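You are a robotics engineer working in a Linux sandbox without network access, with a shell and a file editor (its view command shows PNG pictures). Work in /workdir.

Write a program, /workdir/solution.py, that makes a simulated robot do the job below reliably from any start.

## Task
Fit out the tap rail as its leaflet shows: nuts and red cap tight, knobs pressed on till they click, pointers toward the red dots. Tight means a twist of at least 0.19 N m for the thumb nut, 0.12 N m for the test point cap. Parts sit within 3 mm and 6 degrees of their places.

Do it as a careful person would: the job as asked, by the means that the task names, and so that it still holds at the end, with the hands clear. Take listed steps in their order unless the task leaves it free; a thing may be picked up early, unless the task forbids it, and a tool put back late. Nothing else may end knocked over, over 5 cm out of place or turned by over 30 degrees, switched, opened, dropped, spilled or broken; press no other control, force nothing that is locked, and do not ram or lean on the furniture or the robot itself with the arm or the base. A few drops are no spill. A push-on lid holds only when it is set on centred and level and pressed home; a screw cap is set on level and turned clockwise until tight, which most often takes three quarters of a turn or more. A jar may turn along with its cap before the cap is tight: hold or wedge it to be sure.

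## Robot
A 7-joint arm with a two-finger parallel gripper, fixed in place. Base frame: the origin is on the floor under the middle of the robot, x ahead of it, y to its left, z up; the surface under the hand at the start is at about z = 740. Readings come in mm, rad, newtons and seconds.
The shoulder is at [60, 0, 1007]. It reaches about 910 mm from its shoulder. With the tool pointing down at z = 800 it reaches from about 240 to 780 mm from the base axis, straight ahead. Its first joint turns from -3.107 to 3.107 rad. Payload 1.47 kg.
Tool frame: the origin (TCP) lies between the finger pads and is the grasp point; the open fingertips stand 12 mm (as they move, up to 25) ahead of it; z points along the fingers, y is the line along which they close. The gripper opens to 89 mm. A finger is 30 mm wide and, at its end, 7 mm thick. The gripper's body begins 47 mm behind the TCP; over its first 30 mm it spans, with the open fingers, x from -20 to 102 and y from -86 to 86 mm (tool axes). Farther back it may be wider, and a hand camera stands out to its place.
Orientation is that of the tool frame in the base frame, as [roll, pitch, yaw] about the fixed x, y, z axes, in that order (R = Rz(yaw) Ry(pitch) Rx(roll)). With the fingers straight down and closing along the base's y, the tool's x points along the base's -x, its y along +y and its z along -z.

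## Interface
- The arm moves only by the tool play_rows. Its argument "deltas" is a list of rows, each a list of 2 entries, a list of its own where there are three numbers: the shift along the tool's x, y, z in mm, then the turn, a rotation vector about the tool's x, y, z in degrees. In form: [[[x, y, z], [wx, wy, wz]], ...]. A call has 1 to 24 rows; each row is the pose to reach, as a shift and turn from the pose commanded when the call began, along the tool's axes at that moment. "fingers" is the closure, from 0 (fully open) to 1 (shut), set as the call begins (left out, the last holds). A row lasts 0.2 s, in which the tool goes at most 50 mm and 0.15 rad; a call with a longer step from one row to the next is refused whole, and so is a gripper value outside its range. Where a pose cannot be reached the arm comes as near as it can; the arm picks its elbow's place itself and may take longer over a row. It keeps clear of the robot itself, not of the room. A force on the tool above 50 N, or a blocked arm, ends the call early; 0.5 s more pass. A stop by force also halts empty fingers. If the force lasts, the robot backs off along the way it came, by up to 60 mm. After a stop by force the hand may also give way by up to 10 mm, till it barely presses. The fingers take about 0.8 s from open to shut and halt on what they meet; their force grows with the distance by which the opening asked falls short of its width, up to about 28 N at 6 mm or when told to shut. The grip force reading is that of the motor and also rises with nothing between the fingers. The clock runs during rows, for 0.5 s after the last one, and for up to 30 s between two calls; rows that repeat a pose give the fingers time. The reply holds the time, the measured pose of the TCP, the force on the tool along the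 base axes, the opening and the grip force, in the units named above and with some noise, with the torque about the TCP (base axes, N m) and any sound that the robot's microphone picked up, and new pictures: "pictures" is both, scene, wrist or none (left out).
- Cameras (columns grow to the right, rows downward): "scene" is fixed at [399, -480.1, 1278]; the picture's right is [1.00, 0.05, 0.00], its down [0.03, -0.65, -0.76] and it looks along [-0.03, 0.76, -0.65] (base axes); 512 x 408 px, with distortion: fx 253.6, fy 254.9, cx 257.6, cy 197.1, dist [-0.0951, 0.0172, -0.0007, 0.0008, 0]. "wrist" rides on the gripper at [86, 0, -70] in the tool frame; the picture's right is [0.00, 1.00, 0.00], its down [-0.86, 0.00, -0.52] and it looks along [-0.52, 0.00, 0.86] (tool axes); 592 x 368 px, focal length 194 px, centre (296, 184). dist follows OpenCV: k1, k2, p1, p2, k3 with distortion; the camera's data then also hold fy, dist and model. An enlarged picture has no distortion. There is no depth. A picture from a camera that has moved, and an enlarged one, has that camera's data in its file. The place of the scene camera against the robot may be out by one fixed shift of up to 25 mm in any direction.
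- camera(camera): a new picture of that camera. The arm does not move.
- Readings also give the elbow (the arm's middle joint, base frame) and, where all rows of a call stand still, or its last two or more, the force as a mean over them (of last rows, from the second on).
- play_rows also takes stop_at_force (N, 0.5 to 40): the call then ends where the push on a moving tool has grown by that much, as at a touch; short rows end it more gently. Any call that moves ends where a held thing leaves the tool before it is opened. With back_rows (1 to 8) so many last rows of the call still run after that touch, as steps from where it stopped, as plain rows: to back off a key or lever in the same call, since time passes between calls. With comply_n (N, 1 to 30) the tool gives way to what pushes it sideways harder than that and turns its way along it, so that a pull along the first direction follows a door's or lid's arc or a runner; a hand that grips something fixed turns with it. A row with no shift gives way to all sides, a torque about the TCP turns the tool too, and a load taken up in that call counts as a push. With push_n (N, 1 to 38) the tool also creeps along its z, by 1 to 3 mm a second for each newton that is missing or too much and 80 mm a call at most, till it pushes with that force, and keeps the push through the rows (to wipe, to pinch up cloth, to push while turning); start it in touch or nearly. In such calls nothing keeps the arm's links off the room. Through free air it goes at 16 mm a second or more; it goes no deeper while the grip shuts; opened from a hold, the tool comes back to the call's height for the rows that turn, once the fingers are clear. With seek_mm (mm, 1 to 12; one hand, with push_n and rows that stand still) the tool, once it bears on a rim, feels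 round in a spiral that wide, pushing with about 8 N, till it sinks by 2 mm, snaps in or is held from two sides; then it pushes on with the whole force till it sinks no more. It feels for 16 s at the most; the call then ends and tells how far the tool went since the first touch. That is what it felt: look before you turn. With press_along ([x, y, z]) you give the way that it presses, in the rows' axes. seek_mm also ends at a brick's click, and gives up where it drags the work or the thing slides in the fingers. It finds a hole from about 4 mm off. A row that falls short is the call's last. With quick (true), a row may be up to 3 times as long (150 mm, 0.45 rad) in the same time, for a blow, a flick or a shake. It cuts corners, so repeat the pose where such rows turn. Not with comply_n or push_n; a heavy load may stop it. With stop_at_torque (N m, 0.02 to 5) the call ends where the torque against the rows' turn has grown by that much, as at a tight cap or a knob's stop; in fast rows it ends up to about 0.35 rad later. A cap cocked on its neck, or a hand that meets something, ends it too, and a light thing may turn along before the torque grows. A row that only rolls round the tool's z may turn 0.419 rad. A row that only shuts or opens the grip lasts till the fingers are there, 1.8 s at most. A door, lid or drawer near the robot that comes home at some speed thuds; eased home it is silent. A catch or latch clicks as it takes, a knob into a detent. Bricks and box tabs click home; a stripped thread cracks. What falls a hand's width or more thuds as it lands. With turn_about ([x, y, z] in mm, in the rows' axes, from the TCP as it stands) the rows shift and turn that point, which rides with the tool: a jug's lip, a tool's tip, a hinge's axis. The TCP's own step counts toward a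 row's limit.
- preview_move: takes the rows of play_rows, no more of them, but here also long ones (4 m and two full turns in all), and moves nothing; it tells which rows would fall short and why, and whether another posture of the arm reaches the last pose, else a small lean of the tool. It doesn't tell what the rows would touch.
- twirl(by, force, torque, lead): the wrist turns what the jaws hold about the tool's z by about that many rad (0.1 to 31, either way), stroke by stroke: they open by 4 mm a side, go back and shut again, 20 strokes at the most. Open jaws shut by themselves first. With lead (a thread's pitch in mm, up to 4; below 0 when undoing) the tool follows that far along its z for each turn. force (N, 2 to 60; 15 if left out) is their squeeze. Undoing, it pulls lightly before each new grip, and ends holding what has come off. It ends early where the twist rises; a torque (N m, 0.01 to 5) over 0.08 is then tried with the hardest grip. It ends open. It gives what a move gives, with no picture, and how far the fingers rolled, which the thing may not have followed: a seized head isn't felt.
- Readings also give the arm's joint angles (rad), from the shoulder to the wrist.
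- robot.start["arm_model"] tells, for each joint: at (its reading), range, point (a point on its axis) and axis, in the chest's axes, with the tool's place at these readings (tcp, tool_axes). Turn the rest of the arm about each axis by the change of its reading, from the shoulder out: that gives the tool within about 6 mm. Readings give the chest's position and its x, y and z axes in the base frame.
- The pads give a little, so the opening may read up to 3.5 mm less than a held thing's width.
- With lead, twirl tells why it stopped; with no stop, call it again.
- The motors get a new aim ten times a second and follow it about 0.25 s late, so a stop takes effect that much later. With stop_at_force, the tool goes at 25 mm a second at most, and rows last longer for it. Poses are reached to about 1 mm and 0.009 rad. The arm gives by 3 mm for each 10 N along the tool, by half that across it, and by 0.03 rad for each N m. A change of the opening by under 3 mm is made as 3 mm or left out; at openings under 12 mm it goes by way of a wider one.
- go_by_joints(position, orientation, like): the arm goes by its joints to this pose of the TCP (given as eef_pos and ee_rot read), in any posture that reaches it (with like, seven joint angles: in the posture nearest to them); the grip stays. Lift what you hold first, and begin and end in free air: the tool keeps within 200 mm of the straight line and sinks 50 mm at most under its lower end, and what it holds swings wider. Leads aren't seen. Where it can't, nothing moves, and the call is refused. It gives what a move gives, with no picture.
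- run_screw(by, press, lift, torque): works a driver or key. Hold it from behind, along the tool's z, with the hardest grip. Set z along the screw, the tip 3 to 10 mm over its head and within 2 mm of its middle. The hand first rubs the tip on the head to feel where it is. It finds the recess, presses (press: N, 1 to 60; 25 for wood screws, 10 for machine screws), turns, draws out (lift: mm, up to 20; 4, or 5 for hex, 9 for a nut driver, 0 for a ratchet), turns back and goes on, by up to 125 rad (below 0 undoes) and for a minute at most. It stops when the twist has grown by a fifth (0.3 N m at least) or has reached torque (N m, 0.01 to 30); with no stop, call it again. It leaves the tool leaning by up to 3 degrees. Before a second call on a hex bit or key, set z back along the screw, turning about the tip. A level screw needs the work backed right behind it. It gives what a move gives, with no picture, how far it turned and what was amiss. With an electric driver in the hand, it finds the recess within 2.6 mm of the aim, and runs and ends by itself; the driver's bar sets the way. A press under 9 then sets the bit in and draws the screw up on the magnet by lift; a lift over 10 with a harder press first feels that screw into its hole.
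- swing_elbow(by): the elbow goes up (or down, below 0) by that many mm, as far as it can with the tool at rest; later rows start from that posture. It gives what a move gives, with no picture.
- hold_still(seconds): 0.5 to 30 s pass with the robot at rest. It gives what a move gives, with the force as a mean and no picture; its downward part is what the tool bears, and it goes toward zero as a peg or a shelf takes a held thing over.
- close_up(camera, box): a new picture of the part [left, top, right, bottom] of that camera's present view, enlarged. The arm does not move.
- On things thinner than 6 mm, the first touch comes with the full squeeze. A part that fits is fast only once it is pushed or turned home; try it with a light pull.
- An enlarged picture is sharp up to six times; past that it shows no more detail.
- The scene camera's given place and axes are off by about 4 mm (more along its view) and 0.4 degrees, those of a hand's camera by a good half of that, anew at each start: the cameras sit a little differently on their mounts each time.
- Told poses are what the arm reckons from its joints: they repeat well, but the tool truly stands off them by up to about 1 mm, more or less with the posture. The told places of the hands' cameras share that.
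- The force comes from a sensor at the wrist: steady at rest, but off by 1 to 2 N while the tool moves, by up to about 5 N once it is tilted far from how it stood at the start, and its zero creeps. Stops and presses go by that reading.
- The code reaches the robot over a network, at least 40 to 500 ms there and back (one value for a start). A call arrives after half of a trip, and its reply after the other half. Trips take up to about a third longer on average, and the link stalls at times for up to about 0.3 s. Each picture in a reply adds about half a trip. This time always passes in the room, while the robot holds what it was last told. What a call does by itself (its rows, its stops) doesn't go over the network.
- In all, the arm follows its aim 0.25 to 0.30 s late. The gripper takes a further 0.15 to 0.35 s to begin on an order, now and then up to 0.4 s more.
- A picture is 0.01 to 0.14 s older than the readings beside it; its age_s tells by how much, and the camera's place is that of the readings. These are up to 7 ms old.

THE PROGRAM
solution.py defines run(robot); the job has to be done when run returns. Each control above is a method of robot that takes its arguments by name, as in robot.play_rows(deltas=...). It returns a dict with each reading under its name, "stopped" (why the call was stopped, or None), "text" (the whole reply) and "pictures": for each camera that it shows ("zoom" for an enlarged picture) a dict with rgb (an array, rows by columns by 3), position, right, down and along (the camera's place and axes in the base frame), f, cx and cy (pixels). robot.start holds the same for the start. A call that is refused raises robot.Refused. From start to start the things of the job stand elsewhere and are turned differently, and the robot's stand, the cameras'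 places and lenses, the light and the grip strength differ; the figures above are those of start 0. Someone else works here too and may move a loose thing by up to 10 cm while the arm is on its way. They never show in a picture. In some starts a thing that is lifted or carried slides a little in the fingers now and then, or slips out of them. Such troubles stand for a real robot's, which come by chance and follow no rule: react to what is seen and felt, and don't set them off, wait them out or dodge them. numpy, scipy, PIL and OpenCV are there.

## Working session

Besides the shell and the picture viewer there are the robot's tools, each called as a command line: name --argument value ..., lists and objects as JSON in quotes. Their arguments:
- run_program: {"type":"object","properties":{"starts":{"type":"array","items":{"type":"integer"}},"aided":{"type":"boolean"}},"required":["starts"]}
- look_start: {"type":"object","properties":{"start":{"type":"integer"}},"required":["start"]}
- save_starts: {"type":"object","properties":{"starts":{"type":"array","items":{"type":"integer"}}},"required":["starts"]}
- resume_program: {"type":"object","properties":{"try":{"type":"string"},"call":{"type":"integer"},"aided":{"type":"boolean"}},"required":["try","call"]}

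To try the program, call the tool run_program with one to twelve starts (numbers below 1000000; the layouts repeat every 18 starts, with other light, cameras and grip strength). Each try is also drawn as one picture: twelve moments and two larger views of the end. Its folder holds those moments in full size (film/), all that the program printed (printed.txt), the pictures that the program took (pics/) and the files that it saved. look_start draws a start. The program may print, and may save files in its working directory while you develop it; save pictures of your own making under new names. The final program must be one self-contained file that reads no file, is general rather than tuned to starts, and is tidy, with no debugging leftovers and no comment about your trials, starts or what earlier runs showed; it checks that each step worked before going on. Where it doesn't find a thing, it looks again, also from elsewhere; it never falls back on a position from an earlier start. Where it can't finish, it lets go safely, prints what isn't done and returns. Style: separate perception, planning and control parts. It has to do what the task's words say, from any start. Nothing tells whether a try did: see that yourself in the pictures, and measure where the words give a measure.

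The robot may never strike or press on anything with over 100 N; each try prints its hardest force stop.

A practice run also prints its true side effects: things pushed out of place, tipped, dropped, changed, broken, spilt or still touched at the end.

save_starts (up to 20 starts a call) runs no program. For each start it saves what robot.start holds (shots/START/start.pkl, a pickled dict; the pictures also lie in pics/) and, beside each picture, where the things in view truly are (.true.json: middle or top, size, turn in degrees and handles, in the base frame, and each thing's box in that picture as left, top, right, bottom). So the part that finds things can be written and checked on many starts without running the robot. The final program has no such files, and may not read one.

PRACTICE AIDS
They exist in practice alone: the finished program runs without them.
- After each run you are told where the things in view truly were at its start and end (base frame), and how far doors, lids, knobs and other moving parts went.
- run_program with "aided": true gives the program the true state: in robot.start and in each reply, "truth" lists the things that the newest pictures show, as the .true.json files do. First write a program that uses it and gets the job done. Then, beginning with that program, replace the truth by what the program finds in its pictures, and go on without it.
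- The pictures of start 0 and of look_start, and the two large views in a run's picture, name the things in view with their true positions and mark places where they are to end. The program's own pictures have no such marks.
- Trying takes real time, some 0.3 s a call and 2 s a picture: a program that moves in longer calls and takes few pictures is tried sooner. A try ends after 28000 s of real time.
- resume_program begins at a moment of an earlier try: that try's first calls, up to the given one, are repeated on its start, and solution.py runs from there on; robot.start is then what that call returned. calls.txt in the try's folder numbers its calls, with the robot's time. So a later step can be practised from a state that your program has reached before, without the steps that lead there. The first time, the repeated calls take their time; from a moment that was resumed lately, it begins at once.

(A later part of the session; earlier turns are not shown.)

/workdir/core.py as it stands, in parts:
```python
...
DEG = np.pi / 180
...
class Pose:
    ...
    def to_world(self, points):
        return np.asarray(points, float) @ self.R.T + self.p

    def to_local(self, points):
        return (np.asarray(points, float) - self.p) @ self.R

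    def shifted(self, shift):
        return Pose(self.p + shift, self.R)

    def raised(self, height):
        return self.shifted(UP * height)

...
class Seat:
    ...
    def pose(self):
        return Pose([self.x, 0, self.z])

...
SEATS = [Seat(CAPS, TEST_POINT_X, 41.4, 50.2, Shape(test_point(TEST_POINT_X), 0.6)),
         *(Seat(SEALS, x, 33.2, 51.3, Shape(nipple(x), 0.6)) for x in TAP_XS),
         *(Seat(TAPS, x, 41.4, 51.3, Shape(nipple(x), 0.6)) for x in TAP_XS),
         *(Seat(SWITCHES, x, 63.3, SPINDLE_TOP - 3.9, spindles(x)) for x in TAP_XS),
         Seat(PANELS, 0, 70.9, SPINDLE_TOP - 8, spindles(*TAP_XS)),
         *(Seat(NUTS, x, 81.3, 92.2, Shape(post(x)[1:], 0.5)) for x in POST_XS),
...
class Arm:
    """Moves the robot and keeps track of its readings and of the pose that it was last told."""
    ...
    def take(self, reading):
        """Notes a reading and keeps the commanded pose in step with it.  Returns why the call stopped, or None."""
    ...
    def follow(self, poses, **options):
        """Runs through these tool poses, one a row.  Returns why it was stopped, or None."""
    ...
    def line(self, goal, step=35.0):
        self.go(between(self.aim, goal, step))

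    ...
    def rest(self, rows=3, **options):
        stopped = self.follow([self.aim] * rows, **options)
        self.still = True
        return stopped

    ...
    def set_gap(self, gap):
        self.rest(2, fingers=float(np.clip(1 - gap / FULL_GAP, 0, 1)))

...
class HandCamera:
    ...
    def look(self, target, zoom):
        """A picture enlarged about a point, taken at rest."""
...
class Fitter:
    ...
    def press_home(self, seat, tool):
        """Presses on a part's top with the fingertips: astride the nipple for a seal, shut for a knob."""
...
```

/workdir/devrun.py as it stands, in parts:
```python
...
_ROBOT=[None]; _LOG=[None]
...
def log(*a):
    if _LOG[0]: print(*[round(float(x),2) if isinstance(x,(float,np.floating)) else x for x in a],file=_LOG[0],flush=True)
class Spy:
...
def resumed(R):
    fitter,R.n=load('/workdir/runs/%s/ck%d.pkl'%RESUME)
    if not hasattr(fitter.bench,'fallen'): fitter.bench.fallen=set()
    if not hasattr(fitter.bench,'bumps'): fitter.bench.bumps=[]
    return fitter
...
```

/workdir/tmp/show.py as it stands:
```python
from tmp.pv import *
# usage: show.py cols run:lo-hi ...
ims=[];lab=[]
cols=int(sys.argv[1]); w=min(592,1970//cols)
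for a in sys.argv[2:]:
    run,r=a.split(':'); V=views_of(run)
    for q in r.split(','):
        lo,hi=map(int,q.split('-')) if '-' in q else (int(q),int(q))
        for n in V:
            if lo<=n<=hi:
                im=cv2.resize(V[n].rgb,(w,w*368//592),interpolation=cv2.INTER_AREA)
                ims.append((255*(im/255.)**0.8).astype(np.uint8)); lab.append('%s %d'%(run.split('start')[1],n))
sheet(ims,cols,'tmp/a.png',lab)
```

```bash
cd /workdir; sed -n '/SEAT 1 /,/SEAT 3 /p' runs/037_start31/log.txt | cut -c1-210; echo; sed -n '/SEAT 2 /,/SEAT 3 /p' runs/037_start43/log.txt | cut -c1-210
```

```text
SEAT 1 seal at x = -70 on the rail call 89 t 213.9 real 326 j [ 0.27  0.42 -0.43  1.92  0.21  0.86  1.06]
   next_move seal direct tilt 0 -> 0 grip 18+14 lean 0 -> 0 clear 4.19 60.0
   look_at seal [653.55 293.66] -> 0.78 [-0.14 -0.44 -0.11] 0.0
   grasp gap 16.3 0.0 [-0.58  0.   28.89] foot z -1.6
   sight_held 0.11 [-0.27  0.18  0.02] -0.0 | free 0.12 [-1.08  0.17  1.42] [-0.51  2.34 -0.01]
PRINT #108 seal at x = -70 on the rail: the seal has moved in the fingers
   holds_something False 16.3
   examine #127 seal [652.73 293.16] -> 0.75 [653.03 293.78 744.67] axis [-0. -0.  1.]
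   sight_seated 0.18 [-0.07  0.   -5.52] 0.0
   examine #143 seal [420.46 276.19] -> 0.77 [420.83 275.87 744.87] axis [ 0. -0.  1.]
   examine #155 seal [637.82 330.77] -> 0.76 [637.52 331.16 744.79] axis [ 0. -0.  1.]
   examine #167 seal [653.  293.9] -> 0.75 [652.94 293.85 745.21] axis [-0. -0.  1.]
   next_move seal direct tilt 0 -> 0 grip 18+14 lean 0 -> 0 clear 11.49 60.0
   look_at seal [420.83 275.87] -> 0.79 [0.09 0.39 0.14] -0.0
PRINT #175 seal at x = -70 on the rail: the seal is not between the fingers
   sight_seated 0.18 [-0.08  0.   -6.  ] 0.0
   examine #191 seal [420.92 276.25] -> 0.05 [415.66 267.3  748.11] axis [-1.    0.06 -0.06]
   next_move seal direct tilt 0 -> 0 grip 18+14 lean 0 -> 0 clear 11.15 60.0
   look_at seal [420.92 276.25] -> GONE
   examine #208 seal [410.89 177.58] -> 0.78 [410.8  176.57 744.18] axis [ 0. -0.  1.]
   next_move seal direct tilt 0 -> 0 grip 18+14 lean 0 -> 0 clear 14.73 60.0
   look_at seal [410.8  176.57] -> 0.78 [-0.01  0.12  0.7 ] -0.0
   grasp gap 16.7 0.8 [-0.13  0.   27.75] foot z -0.45
   sight_held 0.65 [0.3  0.09 0.08] 0.0 | free 0.69 [-1.23  0.03  1.51] [ 0.06 -1.73  0.  ]
   sight_pin [-0.57 -0.2  -0.6 ]
   feel met at [ 0.34 -0.35  2.07] [0.04 0.23 0.51] [-0.01  0.03 -0.01]
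   insert [ 0.31  0.3  -1.93]
   feel met at [ 0.69 -0.15 17.94] [0.06 0.04 0.24] [0.02 0.03 0.01]
   press 26 over floor 2.34 left [0.26 0.24 0.44]
   sight_seated 0.73 [-0.    0.12 -0.76] 0.0
SEAT 2 seal at x = 0 on the rail call 248 t 474.0 real 621 j [ 0.42  0.47 -0.1   1.81  0.06  0.87 -0.58]
   next_move seal direct tilt 0 -> 0 grip 18+14 lean 0 -> 0 clear 11.04 15.62
   look_at seal [637.52 331.16] -> 0.8 [0.32 0.05 0.3 ] -0.0
   grasp gap 16.7 1.2 [ 0.4   0.   27.98] foot z -0.68
   sight_held 0.57 [-0.05  0.08  0.11] 0.0 | free 0.65 [-2.4   0.03  2.44] [ 0.07 -1.4   0.01]
   sight_pin [-0.54 -0.52 -1.24]
   feel met at [-0.33 -0.53  3.45] [ 0.77  0.04 -1.73] [ 0.01 -0.02  0.01]
   insert [ 0.63 -0.38 15.55]
   feel met at [-0.21  0.07 19.79] [-0.09 -0.04 -0.1 ] [ 0.02 -0.02  0.02]
   press 26 over floor 2.79 left [1.51 2.56 0.  ]
    STOP #289 play_rows stopped in row 2: the force on the tool passed its limit at 52 N (the readings are from after the stop); the commanded pose is now the measured one
PRINT #289 seal at x = 0 on the rail: the arm did not arrive: stopped in row 2: the force on the tool passed its limit at 52 N (the readings are from after the stop); the commanded pose is now the measured one
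    STOP #290 play_rows stopped in row 3: the force on the tool passed its limit at 66 N (the readings are from after the stop); the commanded pose is now the measured one
PRINT #290 seal at x = 0 on the rail: the arm did not arrive: stopped in row 3: the force on the tool passed its limit at 66 N (the readings are from after the stop); the commanded pose is now the measured one
    STOP #291 play_rows stopped in row 3: the force on the tool passed its limit at 221 N (the readings are from after the stop); the commanded pose is now the measured one
PRINT #291 seal at x = 0 on the rail: the arm did not arrive: stopped in row 3: the force on the tool passed its limit at 221 N (the readings are from after the stop); the commanded pose is now the measured one
   sight_seated 0.73 [ 0.13  0.29 -0.85] 0.0
   feel met at [-0.41 -0.83  4.39] [-0.4   0.11  0.69] [-0.03 -0.02  0.01]
   press 26 over floor 2.99 left [-0.6   0.61  1.59]
   sight_seated 0.71 [ 0.2   0.4  -0.81] 0.0
SEAT 3 seal at x = 70 on the rail call 310 t 558.6 real 714 j [ 0.26  0.41 -0.04  1.9   0.02  0.83 -0.68]

SEAT 2 seal at x = 0 on the rail call 127 t 268.5 real 502 j [ 0.14  0.4   0.02  1.92 -0.    0.83 -0.71]
   next_move seal direct tilt 0 -> 0 grip 18+14 lean 0 -> 0 clear 20.06 60.0
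   look_at seal [465.15 147.95] -> 0.8 [-0.03  0.27  0.12] -0.0
   grasp gap 15.1 3.2 [ 0.24  0.   27.15] foot z 0.14
   sight_held 0.43 [-0.12 -0.68  0.07] 0.0 | free 0.49 [-1.7  -0.7   1.78] [-0.71 -0.44  0.  ]
   sight_pin [-0.61 -0.29 -0.72]
   feel met at [-0.51  0.1   4.08] [ 1.05 -0.09 -1.45] [ 0.   -0.07 -0.01]
   insert [-0.17 -0.63 16.18]
   feel met at [ 0.04 -0.01 18.34] [ 0.1  -0.04  0.13] [-0.01 -0.06 -0.01]
   press 26 over floor 1.74 left [ 2.1   1.56 -0.27]
    STOP #165 play_rows stopped in row 3: the force on the tool passed its limit at 56 N (the readings are from after the stop); the commanded pose is now the measured one
PRINT #165 seal at x = 0 on the rail: the arm did not arrive: stopped in row 3: the force on the tool passed its limit at 56 N (the readings are from after the stop); the commanded pose is now the measured one
    STOP #166 play_rows stopped in row 3: the force on the tool passed its limit at 221 N (the readings are from after the stop); the commanded pose is now the measured one
PRINT #166 seal at x = 0 on the rail: the arm did not arrive: stopped in row 3: the force on the tool passed its limit at 221 N (the readings are from after the stop); the commanded pose is now the measured one
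   sight_seated 0.76 [ 0.24  0.4  -0.64] 0.0
   feel met at [-0.16 -0.41  2.84] [ 0.33 -0.02  0.32] [-0.01 -0.02  0.  ]
   press 26 over floor 1.44 left [0.23 0.58 2.32]
   sight_seated 0.77 [ 0.22  0.34 -0.17] 0.0
SEAT 3 seal at x = 70 on the rail call 184 t 347.2 real 594 j [ 0.02  0.38  0.    1.96  0.01  0.81 -0.85]
```

```bash
cd /workdir && sed -n 143,168p runs/037_start43/calls.txt; cat > exp.py <<'E'
RESUME=('037_start43',2)
def run(robot):
    R=_ROBOT[0]=Spy(robot); _LOG[0]=open('log.txt','w'); _T0[0]=_time.time()
    F=resumed(R); R.n=164; H=F.handler; S=H.scout; B=F.bench; A=F.arm
    A.take(robot.start); A.aim=A.pose
    def show(t): log(t,B.rail.to_local(A.pose.p),'gap',A.gap,A.reading['gripper_force'],'F',np.array(A.reading['ft_force']),np.array(A.reading['ft_torque']),'yaw',(A.pose.yaw-B.rail.yaw)/DEG, A.pose.R[:,2])
    show('start'); S.camera.look(B.rail.to_world([0,0,45]),4)
    for i in range(12):
        st=A.follow([A.aim.raised(1.0)]*2); show(i)
        if np.linalg.norm(A.reading['ft_force'])>25: break
    S.camera.look(B.rail.to_world([0,0,45]),4)
    A.set_gap(24); show('open'); S.camera.look(B.rail.to_world([0,0,45]),4)
    A.line(A.aim.raised(20),5); show('up')
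E
./mkexp
```

```text
143 290.9 s play_rows
144 291.0 s close_up
145 293.0 s play_rows
146 294.2 s play_rows
147 296.0 s play_rows
148 297.2 s play_rows
149 298.4 s play_rows
150 299.2 s play_rows
151 300.6 s play_rows
152 301.9 s play_rows
153 304.0 s play_rows
154 305.4 s play_rows
155 306.8 s play_rows
156 308.2 s play_rows
157 309.6 s play_rows
158 311.0 s play_rows
159 312.4 s play_rows
160 313.8 s play_rows
161 315.2 s play_rows
162 316.6 s play_rows
163 318.0 s play_rows
164 319.6 s play_rows
165 321.1 s play_rows
166 322.5 s play_rows
167 324.6 s play_rows
168 325.4 s play_rows
```

resume_program --try "037_start43" --call 164

```text
start 43: the program ran to its end; ended at 338 s after 20 calls; force stops 0; side effects: none; picture: runs/038_start43/film.png
truly, at the start (base frame, mm): tap seal middle [527.0, 218.0, 744.0], turned -36.0 degrees; gas tap middle [437.0, 68.0, 776.0], turned -128.0 degrees; spark switch middle [725.0, -121.0, 746.0], turned -91.0 degrees; bezel middle [627.0, -283.0, 744.0], turned -90.0 degrees; tap seal middle [465.0, 149.0, 744.0], turned 62.0 degrees; gas tap middle [452.0, 288.0, 776.0], turned 19.0 degrees; spark switch middle [759.0, -186.0, 746.0], turned 89.0 degrees; bezel middle [630.0, -210.0, 744.0], turned 162.0 degrees; tap seal middle [680.0, -108.0, 744.0], turned -20.0 degrees; gas tap middle [695.0, 280.0, 776.0], turned 115.0 degrees; spark switch middle [561.0, -280.0, 746.0], turned -64.0 degrees; bezel middle [500.0, -147.0, 744.0], turned -6.0 degrees; control panel middle [718.0, 55.0, 745.0], turned -88.0 degrees; control knob middle [528.0, -46.0, 753.0], turned -40.0 degrees; control knob middle [696.0, -190.0, 753.0], turned -58.0 degrees; control knob middle [743.0, -257.0, 753.0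], turned -135.0 degrees
truly, at the end (base frame, mm): tap seal middle [527.0, 218.0, 744.0], turned -36.0 degrees; gas tap middle [437.0, 68.0, 776.0], turned -128.0 degrees; spark switch middle [725.0, -121.0, 746.0], turned -91.0 degrees; bezel middle [627.0, -283.0, 744.0], turned -90.0 degrees; tap seal middle [594.0, 15.0, 778.0], turned 92.0 degrees; gas tap middle [452.0, 288.0, 776.0], turned 19.0 degrees; spark switch middle [759.0, -186.0, 746.0], turned 89.0 degrees; bezel middle [630.0, -210.0, 744.0], turned 162.0 degrees; tap seal middle [594.0, 85.0, 778.0], turned 11.0 degrees; gas tap middle [695.0, 280.0, 776.0], turned 115.0 degrees; spark switch middle [561.0, -280.0, 746.0], turned -64.0 degrees; bezel middle [500.0, -147.0, 744.0], turned -6.0 degrees; control panel middle [718.0, 55.0, 745.0], turned -88.0 degrees; control knob middle [528.0, -46.0, 753.0], turned -40.0 degrees; control knob middle [696.0, -190.0, 753.0], turned -58.0 degrees; control knob middle [743.0, -257.0, 753.0], turned -135.0 degrees
```

```bash
cd /workdir && cat runs/038_start43/log.txt; ./py tmp/show.py 3 038_start43:0-400
```

```text
start [-0.2   0.13 65.67] gap 8.7 24.2 F [1.7 1.6 0. ] [-0.01  0.02 -0.01] yaw 140.0 [-0.01  0.   -1.  ]
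0 [-0.2   0.13 65.67] gap 8.7 24.3 F [ 0.   2.5 -1.3] [ 0.14 -0.07 -0.01] yaw 140.0 [-0.01  0.   -1.  ]
1 [-0.2   0.23 65.67] gap 8.7 23.8 F [ 0.5  2.7 -3.1] [ 0.11  0.   -0.01] yaw 140.0 [-0.01  0.   -1.  ]
2 [-0.2   0.23 65.67] gap 8.7 24.5 F [ 2.3  2.8 -5.8] [ 0.01 -0.05 -0.06] yaw 140.0 [-0.01  0.   -1.  ]
3 [-0.2   0.23 65.67] gap 8.7 24.2 F [ 2.9  2.7 -7.8] [ 0.   -0.27  0.01] yaw 140.0 [-0.01  0.   -1.  ]
4 [-0.2   0.23 65.67] gap 8.7 23.8 F [ 3.3  2.8 -8.3] [-0.09 -0.19  0.  ] yaw 140.0 [-0.01  0.   -1.  ]
5 [-0.2   0.23 65.67] gap 8.7 23.9 F [  4.2   3.1 -10.5] [-0.08 -0.27  0.01] yaw 140.0 [-0.01  0.   -1.  ]
6 [-0.2   0.23 65.67] gap 8.7 24.1 F [  4.7   2.9 -11.8] [-0.05 -0.28  0.04] yaw 140.0 [-0.01  0.   -1.  ]
7 [-0.2   0.23 65.67] gap 8.7 23.9 F [  6.    2.9 -13.7] [-0.04 -0.21  0.04] yaw 140.0 [-0.01  0.   -1.  ]
8 [-0.2   0.23 65.67] gap 8.7 24.0 F [  6.7   3.1 -15.8] [-0.07 -0.33  0.04] yaw 140.0 [-0.01  0.   -1.  ]
9 [-0.2   0.23 65.67] gap 8.7 24.5 F [  8.3   3.1 -18.3] [-0.02 -0.39  0.03] yaw 140.0 [-0.01  0.   -1.  ]
10 [-0.2   0.23 65.67] gap 8.7 24.2 F [ 10.2   2.8 -20.1] [ 0.09 -0.3  -0.02] yaw 140.0 [-0.01  0.   -1.  ]
11 [-0.2   0.23 65.67] gap 8.7 24.1 F [ 10.5   3.  -21.4] [ 0.1  -0.22  0.01] yaw 140.0 [-0.01  0.   -1.  ]
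open [-0.2   0.23 65.67] gap 23.5 0.1 F [-0.3  0.1  0.5] [-0.02 -0.06 -0.01] yaw 140.0 [-0.01  0.01 -1.  ]
up [ 0.4   0.03 86.97] gap 23.5 0.0 F [-0.4 -0.1  0.2] [ 0.   -0.07  0.  ] yaw 140.0 [-0.01  0.01 -1.  ]
```

View /workdir/tmp/a.png

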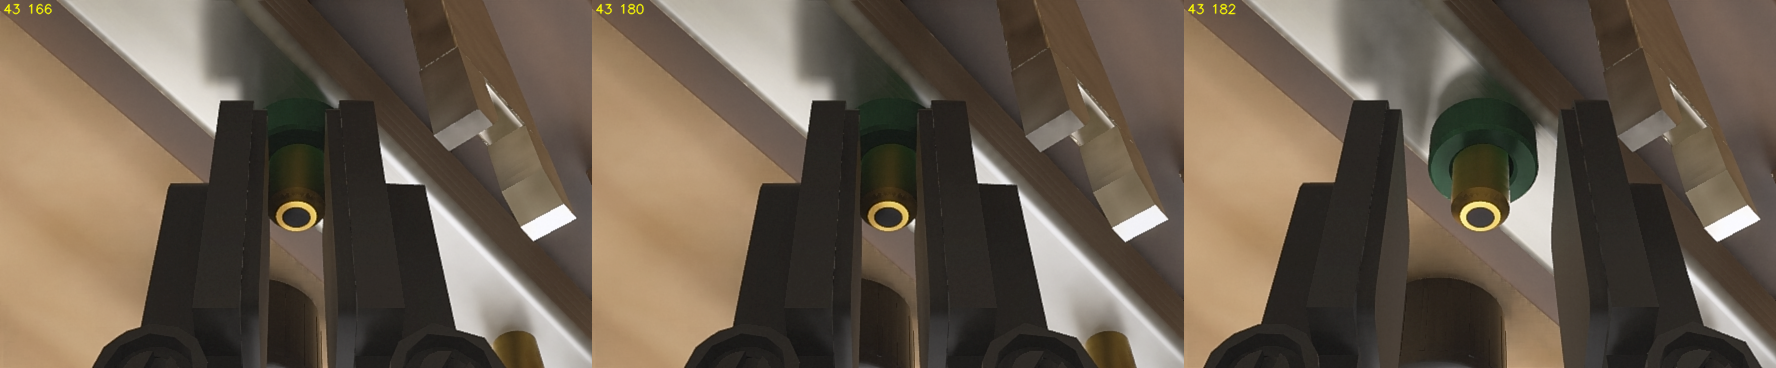

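```bash
cd /workdir && cat > exp.py <<'E'
RESUME=('037_start43',2)
def run(robot):
    R=_ROBOT[0]=Spy(robot); _LOG[0]=open('log.txt','w'); _T0[0]=_time.time()
    F=resumed(R); R.n=148; H=F.handler; S=H.scout; B=F.bench; A=F.arm
    A.take(robot.start); A.aim=A.pose
    take=Arm.take
    def spy(self,r):
        s=take(self,r); log(R.n,B.rail.to_local(A.pose.p),'gap',A.gap,A.reading['gripper_force'],'F',A.force,(s or '')[:60]); return s
    Arm.take=spy
    A.rest(1)
    F.rail=B.rail.shifted([-0.61,-0.29,-0.72])
    try: F.press_home(SEATS[2],A.aim)
    except Setback as e: log(e)
    A.set_gap(24); A.line(A.aim.raised(40),5)
    for g in (11,24,11,24,12,24,12.5,24,13,24,6,24,8,24,16,30,16):
        A.set_gap(g); A.rest(3)
E
./mkexp
```

```text
(no output)
```

resume_program --try "037_start43" --call 148

```text
start 43: the program ran to its end; ended at 370 s after 54 calls; force stops 0; side effects: none; picture: runs/039_start43/film.png
truly, at the start (base frame, mm): tap seal middle [527.0, 218.0, 744.0], turned -36.0 degrees; gas tap middle [437.0, 68.0, 776.0], turned -128.0 degrees; spark switch middle [725.0, -121.0, 746.0], turned -91.0 degrees; bezel middle [627.0, -283.0, 744.0], turned -90.0 degrees; tap seal middle [465.0, 149.0, 744.0], turned 62.0 degrees; gas tap middle [452.0, 288.0, 776.0], turned 19.0 degrees; spark switch middle [759.0, -186.0, 746.0], turned 89.0 degrees; bezel middle [630.0, -210.0, 744.0], turned 162.0 degrees; tap seal middle [680.0, -108.0, 744.0], turned -20.0 degrees; gas tap middle [695.0, 280.0, 776.0], turned 115.0 degrees; spark switch middle [561.0, -280.0, 746.0], turned -64.0 degrees; bezel middle [500.0, -147.0, 744.0], turned -6.0 degrees; control panel middle [718.0, 55.0, 745.0], turned -88.0 degrees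; control knob middle [528.0, -46.0, 753.0], turned -40.0 degrees; control knob middle [696.0, -190.0, 753.0], turned -58.0 degrees; control knob middle [743.0, -257.0, 753.0], turned -135.0 degrees
truly, at the end (base frame, mm): tap seal middle [527.0, 218.0, 744.0], turned -36.0 degrees; gas tap middle [437.0, 68.0, 776.0], turned -128.0 degrees; spark switch middle [725.0, -121.0, 746.0], turned -91.0 degrees; bezel middle [627.0, -283.0, 744.0], turned -90.0 degrees; tap seal middle [594.0, 15.0, 778.0], turned 93.0 degrees; gas tap middle [452.0, 288.0, 776.0], turned 19.0 degrees; spark switch middle [759.0, -186.0, 746.0], turned 89.0 degrees; bezel middle [630.0, -210.0, 744.0], turned 162.0 degrees; tap seal middle [594.0, 85.0, 778.0], turned 11.0 degrees; gas tap middle [695.0, 280.0, 776.0], turned 115.0 degrees; spark switch middle [561.0, -280.0, 746.0], turned -64.0 degrees; bezel middle [500.0, -147.0, 744.0], turned -6.0 degrees; control panel middle [718.0, 55.0, 745.0], turned -88.0 degrees; control knob middle [528.0, -46.0, 753.0], turned -40.0 degrees; control knob middle [696.0, -190.0, 753.0], turned -58.0 degrees; control knob middle [743.0, -257.0, 753.0], turned -135.0 degrees
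```

```bash
cd /workdir; ls runs | tail -5; cat runs/039_start43/log.txt | head -100; cat exp.py; wc -l src/*
```

```text
037_start43
037_start44
037_start47
038_start43
039_start43
149 [ 0.7  -0.37 76.87] gap 24.1 0.1 F [-0.11  0.32 -0.46] 
150 [ 0.6  -0.57 89.97] gap 24.1 0.1 F [ 0.23  0.06 -0.28] 
151 [ 0.6  -0.37 90.07] gap 11.2 0.0 F [ 0.31 -0.08 -0.37] 
152 [ 0.6  -0.37 90.07] gap 11.2 0.1 F [ 0.26 -0.02 -0.38] 
153 [ 0.4   0.03 81.07] gap 11.2 0.0 F [0.07 0.28 0.2 ] stopped in row 7: the force on the tool changed by as much a
   feel met at [ 0.64 -0.11 18.54] [0.07 0.28 0.2 ] [-0.02 -0.01 -0.01]
154 [ 0.9  -0.27 80.47] gap 11.2 0.3 F [-1.06  0.45  3.34] 
155 [ 0.3   0.23 79.47] gap 11.2 0.1 F [-3.07  0.86  8.27] 
156 [ 0.2   0.23 78.97] gap 11.5 0.9 F [-4.71  0.11 12.82] 
157 [ 0.4   0.63 77.27] gap 11.5 1.2 F [-4.86  0.37 15.39] 
158 [ 0.4   0.73 72.97] gap 11.5 0.9 F [-3.4   0.4  14.19] 
159 [ 0.4   0.43 68.97] gap 11.2 0.1 F [-1.19  0.36 12.5 ] 
160 [ 0.3   0.43 65.67] gap 11.2 0.0 F [-1.38  0.21 12.74] 
161 [ 0.4   0.63 65.27] gap 11.5 0.5 F [-4.07 -0.08 18.14] 
162 [ 0.4   0.53 65.17] gap 11.5 0.6 F [-4.51 -0.36 22.69] 
163 [ 0.5   0.63 65.17] gap 11.5 1.2 F [-6.11 -0.56 26.2 ] 
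164 [ 0.8   0.03 65.67] gap 11.2 0.1 F [-0.33  0.58  0.2 ] 
   press 26 over floor 1.64 left [-0.33  0.58  0.2 ]
165 [ 0.3  -1.07 89.97] gap 11.2 0.1 F [-0.33  0.48  0.4 ] 
166 [ 0.5  -0.87 90.07] gap 24.1 0.1 F [-0.35  0.19  0.18] 
167 [ 0.5  -0.87 89.97] gap 24.1 0.0 F [-0.38  0.17  0.21] 
168 [  0.5   -0.77 130.07] gap 24.1 0.1 F [-0.53  0.08 -0.1 ] 
169 [  0.5   -0.77 130.07] gap 11.2 0.1 F [-0.32  0.13 -0.12] 
170 [  0.5   -0.77 129.97] gap 11.2 0.1 F [-0.31  0.15 -0.18] 
171 [  0.5   -0.77 129.97] gap 24.1 0.1 F [-0.31  0.16 -0.19] 
172 [  0.5   -0.77 129.97] gap 24.1 0.1 F [-0.33  0.16 -0.17] 
173 [  0.5   -0.77 129.97] gap 11.2 0.0 F [-0.3   0.14 -0.15] 
174 [  0.5   -0.77 129.97] gap 11.2 0.1 F [-0.3   0.15 -0.16] 
175 [  0.5   -0.77 129.97] gap 24.1 0.0 F [-0.28  0.15 -0.15] 
176 [  0.5   -0.77 129.97] gap 24.1 0.0 F [-0.24  0.19 -0.19] 
177 [  0.5   -0.77 129.97] gap 12.0 0.1 F [-0.28  0.2  -0.21] 
178 [  0.5   -0.77 129.97] gap 12.0 0.0 F [-0.26  0.2  -0.19] 
179 [  0.5   -0.77 129.97] gap 24.1 0.1 F [-0.23  0.15 -0.21] 
180 [  0.5   -0.77 129.97] gap 24.1 0.1 F [-0.23  0.16 -0.2 ] 
181 [  0.5   -0.77 129.97] gap 12.0 0.0 F [-0.22  0.14 -0.17] 
182 [  0.5   -0.77 129.97] gap 12.0 0.0 F [-0.25  0.17 -0.21] 
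183 [  0.5   -0.77 129.97] gap 24.1 0.1 F [-0.22  0.14 -0.19] 
184 [  0.5   -0.77 129.97] gap 24.1 0.0 F [-0.22  0.15 -0.19] 
185 [  0.5   -0.77 129.97] gap 13.2 0.0 F [-0.24  0.11 -0.2 ] 
186 [  0.5   -0.77 129.97] gap 13.2 0.1 F [-0.23  0.11 -0.24] 
187 [  0.5   -0.77 129.97] gap 24.1 0.1 F [-0.28  0.08 -0.18] 
188 [  0.5   -0.77 129.97] gap 24.1 0.0 F [-0.3   0.06 -0.2 ] 
189 [  0.5   -0.77 129.97] gap 6.4 0.1 F [-0.32  0.12 -0.17] 
190 [  0.5   -0.77 129.97] gap 6.4 0.1 F [-0.29  0.11 -0.18] 
191 [  0.5   -0.77 129.97] gap 24.4 0.0 F [-0.28  0.14 -0.18] 
192 [  0.5   -0.77 129.97] gap 24.4 0.0 F [-0.24  0.13 -0.22] 
193 [  0.5   -0.77 129.97] gap 8.7 0.1 F [-0.2   0.1  -0.21] 
194 [  0.5   -0.77 129.97] gap 8.7 0.1 F [-0.2   0.1  -0.21] 
195 [  0.5   -0.77 129.97] gap 23.5 0.0 F [-0.22  0.07 -0.22] 
196 [  0.5   -0.77 129.97] gap 23.5 0.0 F [-0.2   0.05 -0.22] 
197 [  0.5   -0.77 129.97] gap 15.7 0.0 F [-0.18  0.05 -0.21] 
198 [  0.5   -0.77 129.97] gap 15.7 0.0 F [-0.16  0.08 -0.18] 
199 [  0.5   -0.77 129.97] gap 29.7 0.1 F [-0.15  0.08 -0.19] 
200 [  0.5   -0.77 129.97] gap 29.7 0.0 F [-0.15  0.11 -0.2 ] 
201 [  0.5   -0.77 129.97] gap 15.7 0.1 F [-0.1   0.09 -0.19] 
202 [  0.5   -0.77 129.97] gap 15.7 0.1 F [-0.1   0.07 -0.17] 
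RESUME=('037_start43',2)
def run(robot):
    R=_ROBOT[0]=Spy(robot); _LOG[0]=open('log.txt','w'); _T0[0]=_time.time()
    F=resumed(R); R.n=148; H=F.handler; S=H.scout; B=F.bench; A=F.arm
    A.take(robot.start); A.aim=A.pose
    take=Arm.take
    def spy(self,r):
        s=take(self,r); log(R.n,B.rail.to_local(A.pose.p),'gap',A.gap,A.reading['gripper_force'],'F',A.force,(s or '')[:60]); return s
    Arm.take=spy
    A.rest(1)
    F.rail=B.rail.shifted([-0.61,-0.29,-0.72])
    try: F.press_home(SEATS[2],A.aim)
    except Setback as e: log(e)
    A.set_gap(24); A.line(A.aim.raised(40),5)
    for g in (11,24,11,24,12,24,12.5,24,13,24,6,24,8,24,16,30,16):
        A.set_gap(g); A.rest(3)
   89 src/00_head.py
  153 src/10_solids.py
  142 src/12_things.py
  188 src/20_view.py
  112 src/24_rail.py
  298 src/26_parts.py
  173 src/30_arm_model.py
  256 src/34_plans.py
  173 src/40_arm.py
  152 src/42_scout.py
  163 src/43_handler.py
  197 src/44_job.py
 2096 total
```

```bash
cd /workdir; cat src/00_head.py src/12_things.py src/40_arm.py
```

```text
"""Fits out the tap rail as its leaflet shows.

Order: red cap, three seals, three taps, three spark switches, the control
panel, two thumb nuts, three bezels, three knobs.

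The file has five parts: geometry, the shapes of the things, perception,
planning and control.  Lengths are in mm, angles in rad, forces in N.
"""
from copy import copy
from dataclasses import dataclass, replace
from functools import cached_property
from itertools import chain, product

import cv2
import numpy as np
from scipy.optimize import least_squares
from scipy.spatial import cKDTree
from scipy.spatial.transform import Rotation

# =============================================================================
# Geometry
# =============================================================================

UP = np.array([0.0, 0.0, 1.0])
DEG = np.pi / 180


def unit(v):
    return v / np.maximum(np.linalg.norm(v, axis=-1, keepdims=True), 1e-9)


def wrap(angle, period=2 * np.pi):
    return (angle + period / 2) % period - period / 2


def turn(rotvec):
    return cv2.Rodrigues(np.array(rotvec, float))[0]


def rotvec_of(matrix):
    return Rotation.from_matrix(matrix).as_rotvec()


def heading(angle):
    return np.array([np.cos(angle), np.sin(angle), 0.0])


def bearing_of(vector):
    return np.arctan2(vector[1], vector[0])


class Pose:
    """A rigid placement: origin p, axes in the columns of R."""

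    def __init__(self, p=(0, 0, 0), R=None):
        self.p = np.array(p, float)
        self.R = np.eye(3) if R is None else np.array(R, float)

    @staticmethod
    def upright(p, yaw=0.0):
        return Pose(p, turn(UP * yaw))

    def __matmul__(self, other):
        return Pose(self.p + self.R @ other.p, self.R @ other.R)

    def inverse(self):
        return Pose(-self.R.T @ self.p, self.R.T)

    def to_world(self, points):
        return np.asarray(points, float) @ self.R.T + self.p

    def to_local(self, points):
        return (np.asarray(points, float) - self.p) @ self.R

    def shifted(self, shift):
        return Pose(self.p + shift, self.R)

    def raised(self, height):
        return self.shifted(UP * height)

    @property
    def yaw(self):
        return bearing_of(self.R[:, 0])

    @property
    def tilt(self):
        return np.arccos(np.clip(self.R[2, 2], -1, 1))


# The rail's frame: origin on the bench under the middle nipple, x toward the
# test point, y toward the forks.  A part's frame: origin in the middle of its
# foot, axes as the rail's once the part is fitted.

TAP_XS = (-70.0, 0.0, 70.0)
POST_XS = (-112.0, 122.0)
TEST_POINT_X = 178.0
BOARD = box(-175, 205, -35, 52.5, 0, 10)
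TUBE = box(-160, 194, -11.5, 11.5, 10, 32)
ALONG_Y = turn([-np.pi / 2, 0, 0])


def nipple(x):
    return [Lathe([(4.35, 32), (4.35, 49.6), (3.0, 51.3)], [(2.05, 51.3)], Pose([x, 0, 0]))]


def fork(x):
    return [box(x - 11, x + 11, 30, 36, 10, 52.5), box(x - 11, x - 5.3, 30, 36, 52.5, 66),
            box(x + 5.3, x + 11, 30, 36, 52.5, 66)]


def post(x):
    return [Prism(polygon(7.55, 6, np.pi / 6), 32, 77.7, Pose([x, 0, 0])),
            Lathe([(2.85, 77.7), (2.85, 91.4), (2.05, 92.2)], at=Pose([x, 0, 0]))]


def test_point(x):
    return [Prism(polygon(10.2, 6, np.pi / 6), 32, 41, Pose([x, 0, 0])),
            Lathe([(4.9, 41), (4.9, 49.2), (3.95, 50.2)], at=Pose([x, 0, 0]))]


def bore_mark(radius, z):
    """The mouth of a blind bore.  It alone tells which way up its part is, so its many corners give it weight."""
    return Mark(polygon(radius, 140), z)


RAIL = Shape([BOARD, TUBE, *test_point(TEST_POINT_X), *post(POST_XS[0]), *post(POST_XS[1]),
              *(solid for x in TAP_XS for solid in nipple(x) + fork(x))], step=2.5)

CAP = Shape([Lathe([(11.6, 0.1), (11.6, 14.4), (10.8, 15.2)], smooth=[1]), bore_mark(5.5, 0.1)], 0.8)
SEAL = Shape([Lathe([(9, 0.4), (9, 7.3), (8.4, 8)], [(4.85, 0), (4.85, 7.35), (5.5, 8)])], 0.7)
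TAP_BODY = Shape([Lathe([(11.7, 0), (11.7, 12.3)]), box(-11.6, 11.6, -12.5, 12.5, 12.3, 25.5),
                  Lathe([(3.9, 25.5), (3.9, 70.9), (2.5, 72.3)])])
TAP = Shape([*TAP_BODY.solids,
             Prism(polygon(7, 6, np.pi / 6), 12.5, 22.6, Pose([0, 0, 18.1], ALONG_Y)),
             Lathe([(4.35, 22.6), (4.35, 40.6)], [(2.2, 40.6)], Pose([0, 0, 18.1], ALONG_Y))])
SWITCH = Shape([box(-15.35, 15.35, -12.85, 12.85, 3.9, 12.85), *(Mark(polygon(4.65, 32), z) for z in (3.9, 12.85)),
                box(-15.35, -13.4, -12.85, 12.85, 0, 3.9), box(13.4, 15.35, -12.85, 12.85, 0, 3.9)], 0.9)
RED_DOTS = np.array([(x, 23.35, 10.5) for x in TAP_XS])
PANEL_FACE = Shape([*(Mark(polygon(5.65, 36, 0, x), 10.5) for x in TAP_XS),
                    *(Mark(polygon(3.7, 24, 0, x), 10.5) for x in POST_XS),
                    *(Mark(polygon(3.0, 16, 0, x, y), z) for x, y, z in RED_DOTS)])
PANEL = Shape([box(-130, 140, -27, 27, 8, 10.5), box(-130, 140, -27, -25, 0, 8), box(-130, 140, 25, 27, 0, 8),
               *PANEL_FACE.solids], 4.0)
NUT = Shape([Lathe([(7.5, 0), (7.5, 5.4), (13, 5.41), (13, 13.35), (12.35, 14)],
                   [(3.3, 0), (3.3, 13.35), (3.95, 14)])], 0.8)
BEZEL = Shape([Lathe([(18.5, 0.8), (18.5, 6.8), (17.5, 8)], [(4.6, 0), (4.6, 6.8), (5.45, 8)])], 1.0)
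KNOB = Shape([Lathe([(17, 0.2), (17, 24.1), (15.2, 25.3)], smooth=[2]), bore_mark(4.4, 0.2)], 1.0)
POINTER = Shape([Mark(rectangle(-1.5, 1.5, 0.8, 15.6), 26)], 0.5)


@dataclass(frozen=True, eq=False)
class Kind:
    """A sort of loose part."""

    name: str
    shape: Shape
    colour: str
    face: float           # height of the face by which it is found
    radius: float         # of that face
    height: float
    band: tuple           # the heights between which the fingers may grip it
    rests: tuple          # how it may lie after a fall: its tilt and its turn about its own axis, in degrees
    steady: float         # the tilt, in degrees, from which it comes to stand by itself
    sure: float           # the share of its edges that has to show
    period: float = 0.0   # the turn after which it looks the same; 0 if any turn will do
    turned: bool = True   # whether its outline is the same from all sides

    @property
    def core(self):
        """The middle of its bulk."""
        return min(self.face, self.height / 2) * UP


ON_EDGE, ON_TOP = (90, 0), (180, 0)
CAPS = Kind("red cap", CAP, "red", 15, 11.2, 15.2, (1, 14), (ON_EDGE, ON_TOP), 31, 0.4)
SEALS = Kind("seal", SEAL, "green", 8, 8.8, 8, (0.5, 7.5), (ON_EDGE,), 35, 0.45)
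TAPS = Kind("tap", TAP, "brass", 22, 13, 72.3, (30, 66), ((95, 0), (95, 90), (95, 180)), 4, 0.3, 2 * np.pi, False)
SWITCHES = Kind("spark switch", SWITCH, "blue", 12.85, 14, 12.85, (4, 12.5), (ON_EDGE, (90, 90), ON_TOP), 31, 0.45,
                np.pi, False)
PANELS = Kind("control panel", PANEL, "grey", 10.5, 27, 10.5, (0, 10.5), (), 0, 0.53, 2 * np.pi, False)
NUTS = Kind("thumb nut", NUT, "grey", 14, 12.7, 14, (5.5, 13.5), ((44, 0), ON_EDGE, ON_TOP), 20, 0.5)
BEZELS = Kind("bezel", BEZEL, "grey", 8, 18, 8, (0.5, 7.5), (ON_EDGE,), 35, 0.5)
KNOBS = Kind("knob", KNOB, "grey", 24.5, 16.6, 26, (1, 24), (ON_EDGE, ON_TOP), 31, 0.5, 2 * np.pi)
KINDS = (CAPS, SEALS, TAPS, SWITCHES, PANELS, NUTS, BEZELS, KNOBS)

# The twist (N m) that makes a threaded part tight.
TIGHT = {CAPS: 0.12, NUTS: 0.19}


@dataclass(frozen=True, eq=False)
class Seat:
    """Where a part belongs on the rail."""

    kind: Kind
    x: float
    z: float       # of the part's foot when it is home
    entry: float   # of the part's foot when it meets its pin
    pin: Shape     # what it goes on to

    @property
    def pose(self):
        return Pose([self.x, 0, self.z])

    @property
    def depth(self):
        return self.entry - self.z

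    @property
    def name(self):
        return f"{self.kind.name} at x = {self.x:.0f} on the rail"


SPINDLE_TOP = 113.7


def spindles(*xs):
    return Shape([Lathe([(3.9, SPINDLE_TOP - 22), (3.9, SPINDLE_TOP - 1.4), (2.5, SPINDLE_TOP)], at=Pose([x, 0, 0]))
                  for x in xs], 0.6)


# In the leaflet's order.
SEATS = [Seat(CAPS, TEST_POINT_X, 41.4, 50.2, Shape(test_point(TEST_POINT_X), 0.6)),
         *(Seat(SEALS, x, 33.2, 51.3, Shape(nipple(x), 0.6)) for x in TAP_XS),
         *(Seat(TAPS, x, 41.4, 51.3, Shape(nipple(x), 0.6)) for x in TAP_XS),
         *(Seat(SWITCHES, x, 63.3, SPINDLE_TOP - 3.9, spindles(x)) for x in TAP_XS),
         Seat(PANELS, 0, 70.9, SPINDLE_TOP - 8, spindles(*TAP_XS)),
         *(Seat(NUTS, x, 81.3, 92.2, Shape(post(x)[1:], 0.5)) for x in POST_XS),
         *(Seat(BEZELS, x, 81.5, SPINDLE_TOP, spindles(x)) for x in TAP_XS),
         *(Seat(KNOBS, x, 93.7, SPINDLE_TOP, spindles(x)) for x in TAP_XS)]


# =============================================================================
# Control
# =============================================================================


class Setback(Exception):
    """A step did not work; it may be tried again."""


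def spin_by(angle):
    """A turn about the tool's z; above zero it is clockwise as seen from above."""
    return Pose.upright([0, 0, 0], angle)


class Arm:
    """Moves the robot and keeps track of its readings and of the pose that it was last told."""

    GIVE = np.array([0.15, 0.15, 0.3])

    def __init__(self, robot):
        self.robot = robot
        self.kinematics = Kinematics(robot.start)
        self.aim = tool_pose(robot.start)
        self.tare = np.zeros(3)
        self.clicks = 0
        self.take(robot.start)

    @staticmethod
    def only_slipped(stopped):
        """Whether a call was stopped by no more than a change in the grip, as when a soft part gives."""
        return "left the tool" in (stopped or "")

    def take(self, reading):
        """Notes a reading and keeps the commanded pose in step with it.  Returns why the call stopped, or None."""
        self.reading, self.pose, self.still = reading, tool_pose(reading), False
        self.gap, self.joints = reading["finger_gap"], np.array(reading["joint angles"])
        self.force = np.array(reading.get("mean force", reading["ft_force"]), float) - self.tare
        self.clicks += any(sound in str(reading.get("heard")) for sound in ("snap", "click"))
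        load = self.force if np.linalg.norm(self.force) > 2.5 else np.zeros(3)
        unloaded = self.pose.p - self.pose.R @ (self.GIVE * (self.pose.R.T @ load))
        askew = np.clip(rotvec_of(self.aim.R @ self.pose.R.T), -0.006, 0.006)
        self.aim = Pose(unloaded + np.clip(self.aim.p - unloaded, -0.7, 0.7), turn(askew) @ self.pose.R)
        return reading.get("stopped")

    def follow(self, poses, **options):
        """Runs through these tool poses, one a row.  Returns why it was stopped, or None."""
        for first in range(0, len(poses), 24):
            batch = poses[first:first + 24]
            moves = [self.aim.inverse() @ pose for pose in batch]
            try:
                reading = self.robot.play_rows(
                    deltas=[[move.p.tolist(), np.degrees(rotvec_of(move.R)).tolist()] for move in moves], **options)
            except self.robot.Refused as refusal:
                raise Setback(f"a move was refused: {refusal}") from refusal
            self.aim = batch[-1]
            if self.take(reading):
                return reading["stopped"]
        return None

    def go(self, poses):
        """Follows a path through free air to its end."""
        stopped = self.follow(poses)
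        if not stopped and poses and np.linalg.norm(self.pose.p - poses[-1].p) > 1.5:
            stopped = self.follow(between(self.aim, poses[-1], 25))
        if stopped or poses and np.linalg.norm(self.pose.p - poses[-1].p) > 5:
            raise Setback(f"the arm did not arrive: {stopped or 'out of reach'}")

    def line(self, goal, step=35.0):
        self.go(between(self.aim, goal, step))

    def feel(self, goal, step, force=4.0):
        """Goes straight toward a pose, step mm a row.  Returns whether it met something."""
        gap = self.gap
        for _ in range(4):
            stopped = self.follow(between(self.aim, goal, step), stop_at_force=force)
            if not self.only_slipped(stopped):
                break
            if self.gap < gap - 3:
                raise Setback("it has slipped out of the fingers")
        return bool(stopped)

    def swing(self, goal):
        """Goes to a pose by the joints, high over the bench."""
        joints = self.kinematics.solve(goal)
        if joints is None:
            raise Setback("a pose is out of reach")
        try:
            reading = self.robot.go_by_joints(position=goal.p.tolist(), like=joints.tolist(),
                                              orientation=Rotation.from_matrix(goal.R).as_euler("xyz").tolist())
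        except self.robot.Refused:
            self.go(self.kinematics.sweep(self.aim, self.joints, goal, joints))
            return
        self.aim = goal
        if self.take(reading):
            raise Setback(f"the arm did not arrive: {reading['stopped']}")

    def rest(self, rows=3, **options):
        stopped = self.follow([self.aim] * rows, **options)
        self.still = True
        return stopped

    def settle(self):
        if not self.still:
            self.rest(1)

    def zero_force(self):
        self.rest()
        self.tare = self.tare + self.force
        self.force = np.zeros(3)

    def set_gap(self, gap):
        self.rest(2, fingers=float(np.clip(1 - gap / FULL_GAP, 0, 1)))

    def press(self, force, floor, till_click=False):
        """Pushes straight down in short steps till the tool bears this force, then eases off.

        It also ends at the height floor.  Returns the height that was reached.
        """
        clicks, start, told = self.clicks, self.pose.p, np.zeros(3)
        for _ in range(30):
            missing = force - self.force[2]
            if missing < 1.5 or self.pose.p[2] < floor or till_click and self.clicks > clicks:
                break
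            step = self.GIVE * self.force * [1, 1, 0] - UP * np.clip(0.55 * missing, 1.2, 3.5)
            stopped = self.follow([self.aim.shifted(step * share) for share in (0.5, 1, 1, 1)])
            if stopped and not self.only_slipped(stopped):
                return self.pose.p[2]
            start, told = (self.pose.p, np.zeros(3)) if stopped else (start, told + step)
        reached = self.pose.p
        self.follow(between(self.aim, self.aim.shifted(reached - start - told), 4.0))
        return reached[2]

    def twirl(self, by, torque, lead):
        stopped = self.take(self.robot.twirl(by=by, force=15, torque=torque, lead=lead))
        return stopped, abs(self.reading.get("fingers rolled", by))

    def twist(self, torque):
        """Grips and turns on in small steps till this torque resists.  Returns the most that was borne."""
        def felt(angle):
            self.follow([self.aim @ spin_by(angle)] * 2)
            return self.reading["ft_torque"][2]

        zero = np.mean([felt(0) for _ in range(4)])
        self.set_gap(0)
        twists, most = [felt(2 * DEG) - zero for _ in range(2)], 0.0
        while most < torque and len(twists) < 16:
            twists.append(felt(1.5 * DEG) - zero)
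            most = max(most, np.mean(twists[-3:]))
        return most


class HandCamera:
    """Takes pictures with the wrist camera.  Its pose is reckoned from the arm's readings."""

    def __init__(self, robot, arm):
        self.robot, self.arm = robot, arm
        self.whole = View(robot.start["pictures"]["wrist"])
        self.mount = arm.pose.inverse() @ self.whole.camera

    def look(self, target, zoom):
        """A picture enlarged about a point, taken at rest."""
        self.arm.settle()
        camera = self.arm.pose @ self.mount
        local = camera.to_local(target)
        middle = self.whole.centre + self.whole.f * local[:2] / max(local[2], 1.0)
        size = self.whole.size / zoom
        corner = np.clip(middle - size / 2, 0, self.whole.size - size)
        picture = self.robot.close_up(camera="wrist", box=np.r_[corner, corner + size].tolist())["pictures"]["zoom"]
        view = View(picture, camera, self.arm.pose)
        view.screens = [(finger_screen(self.arm.gap), view.tool)]
        return view
```

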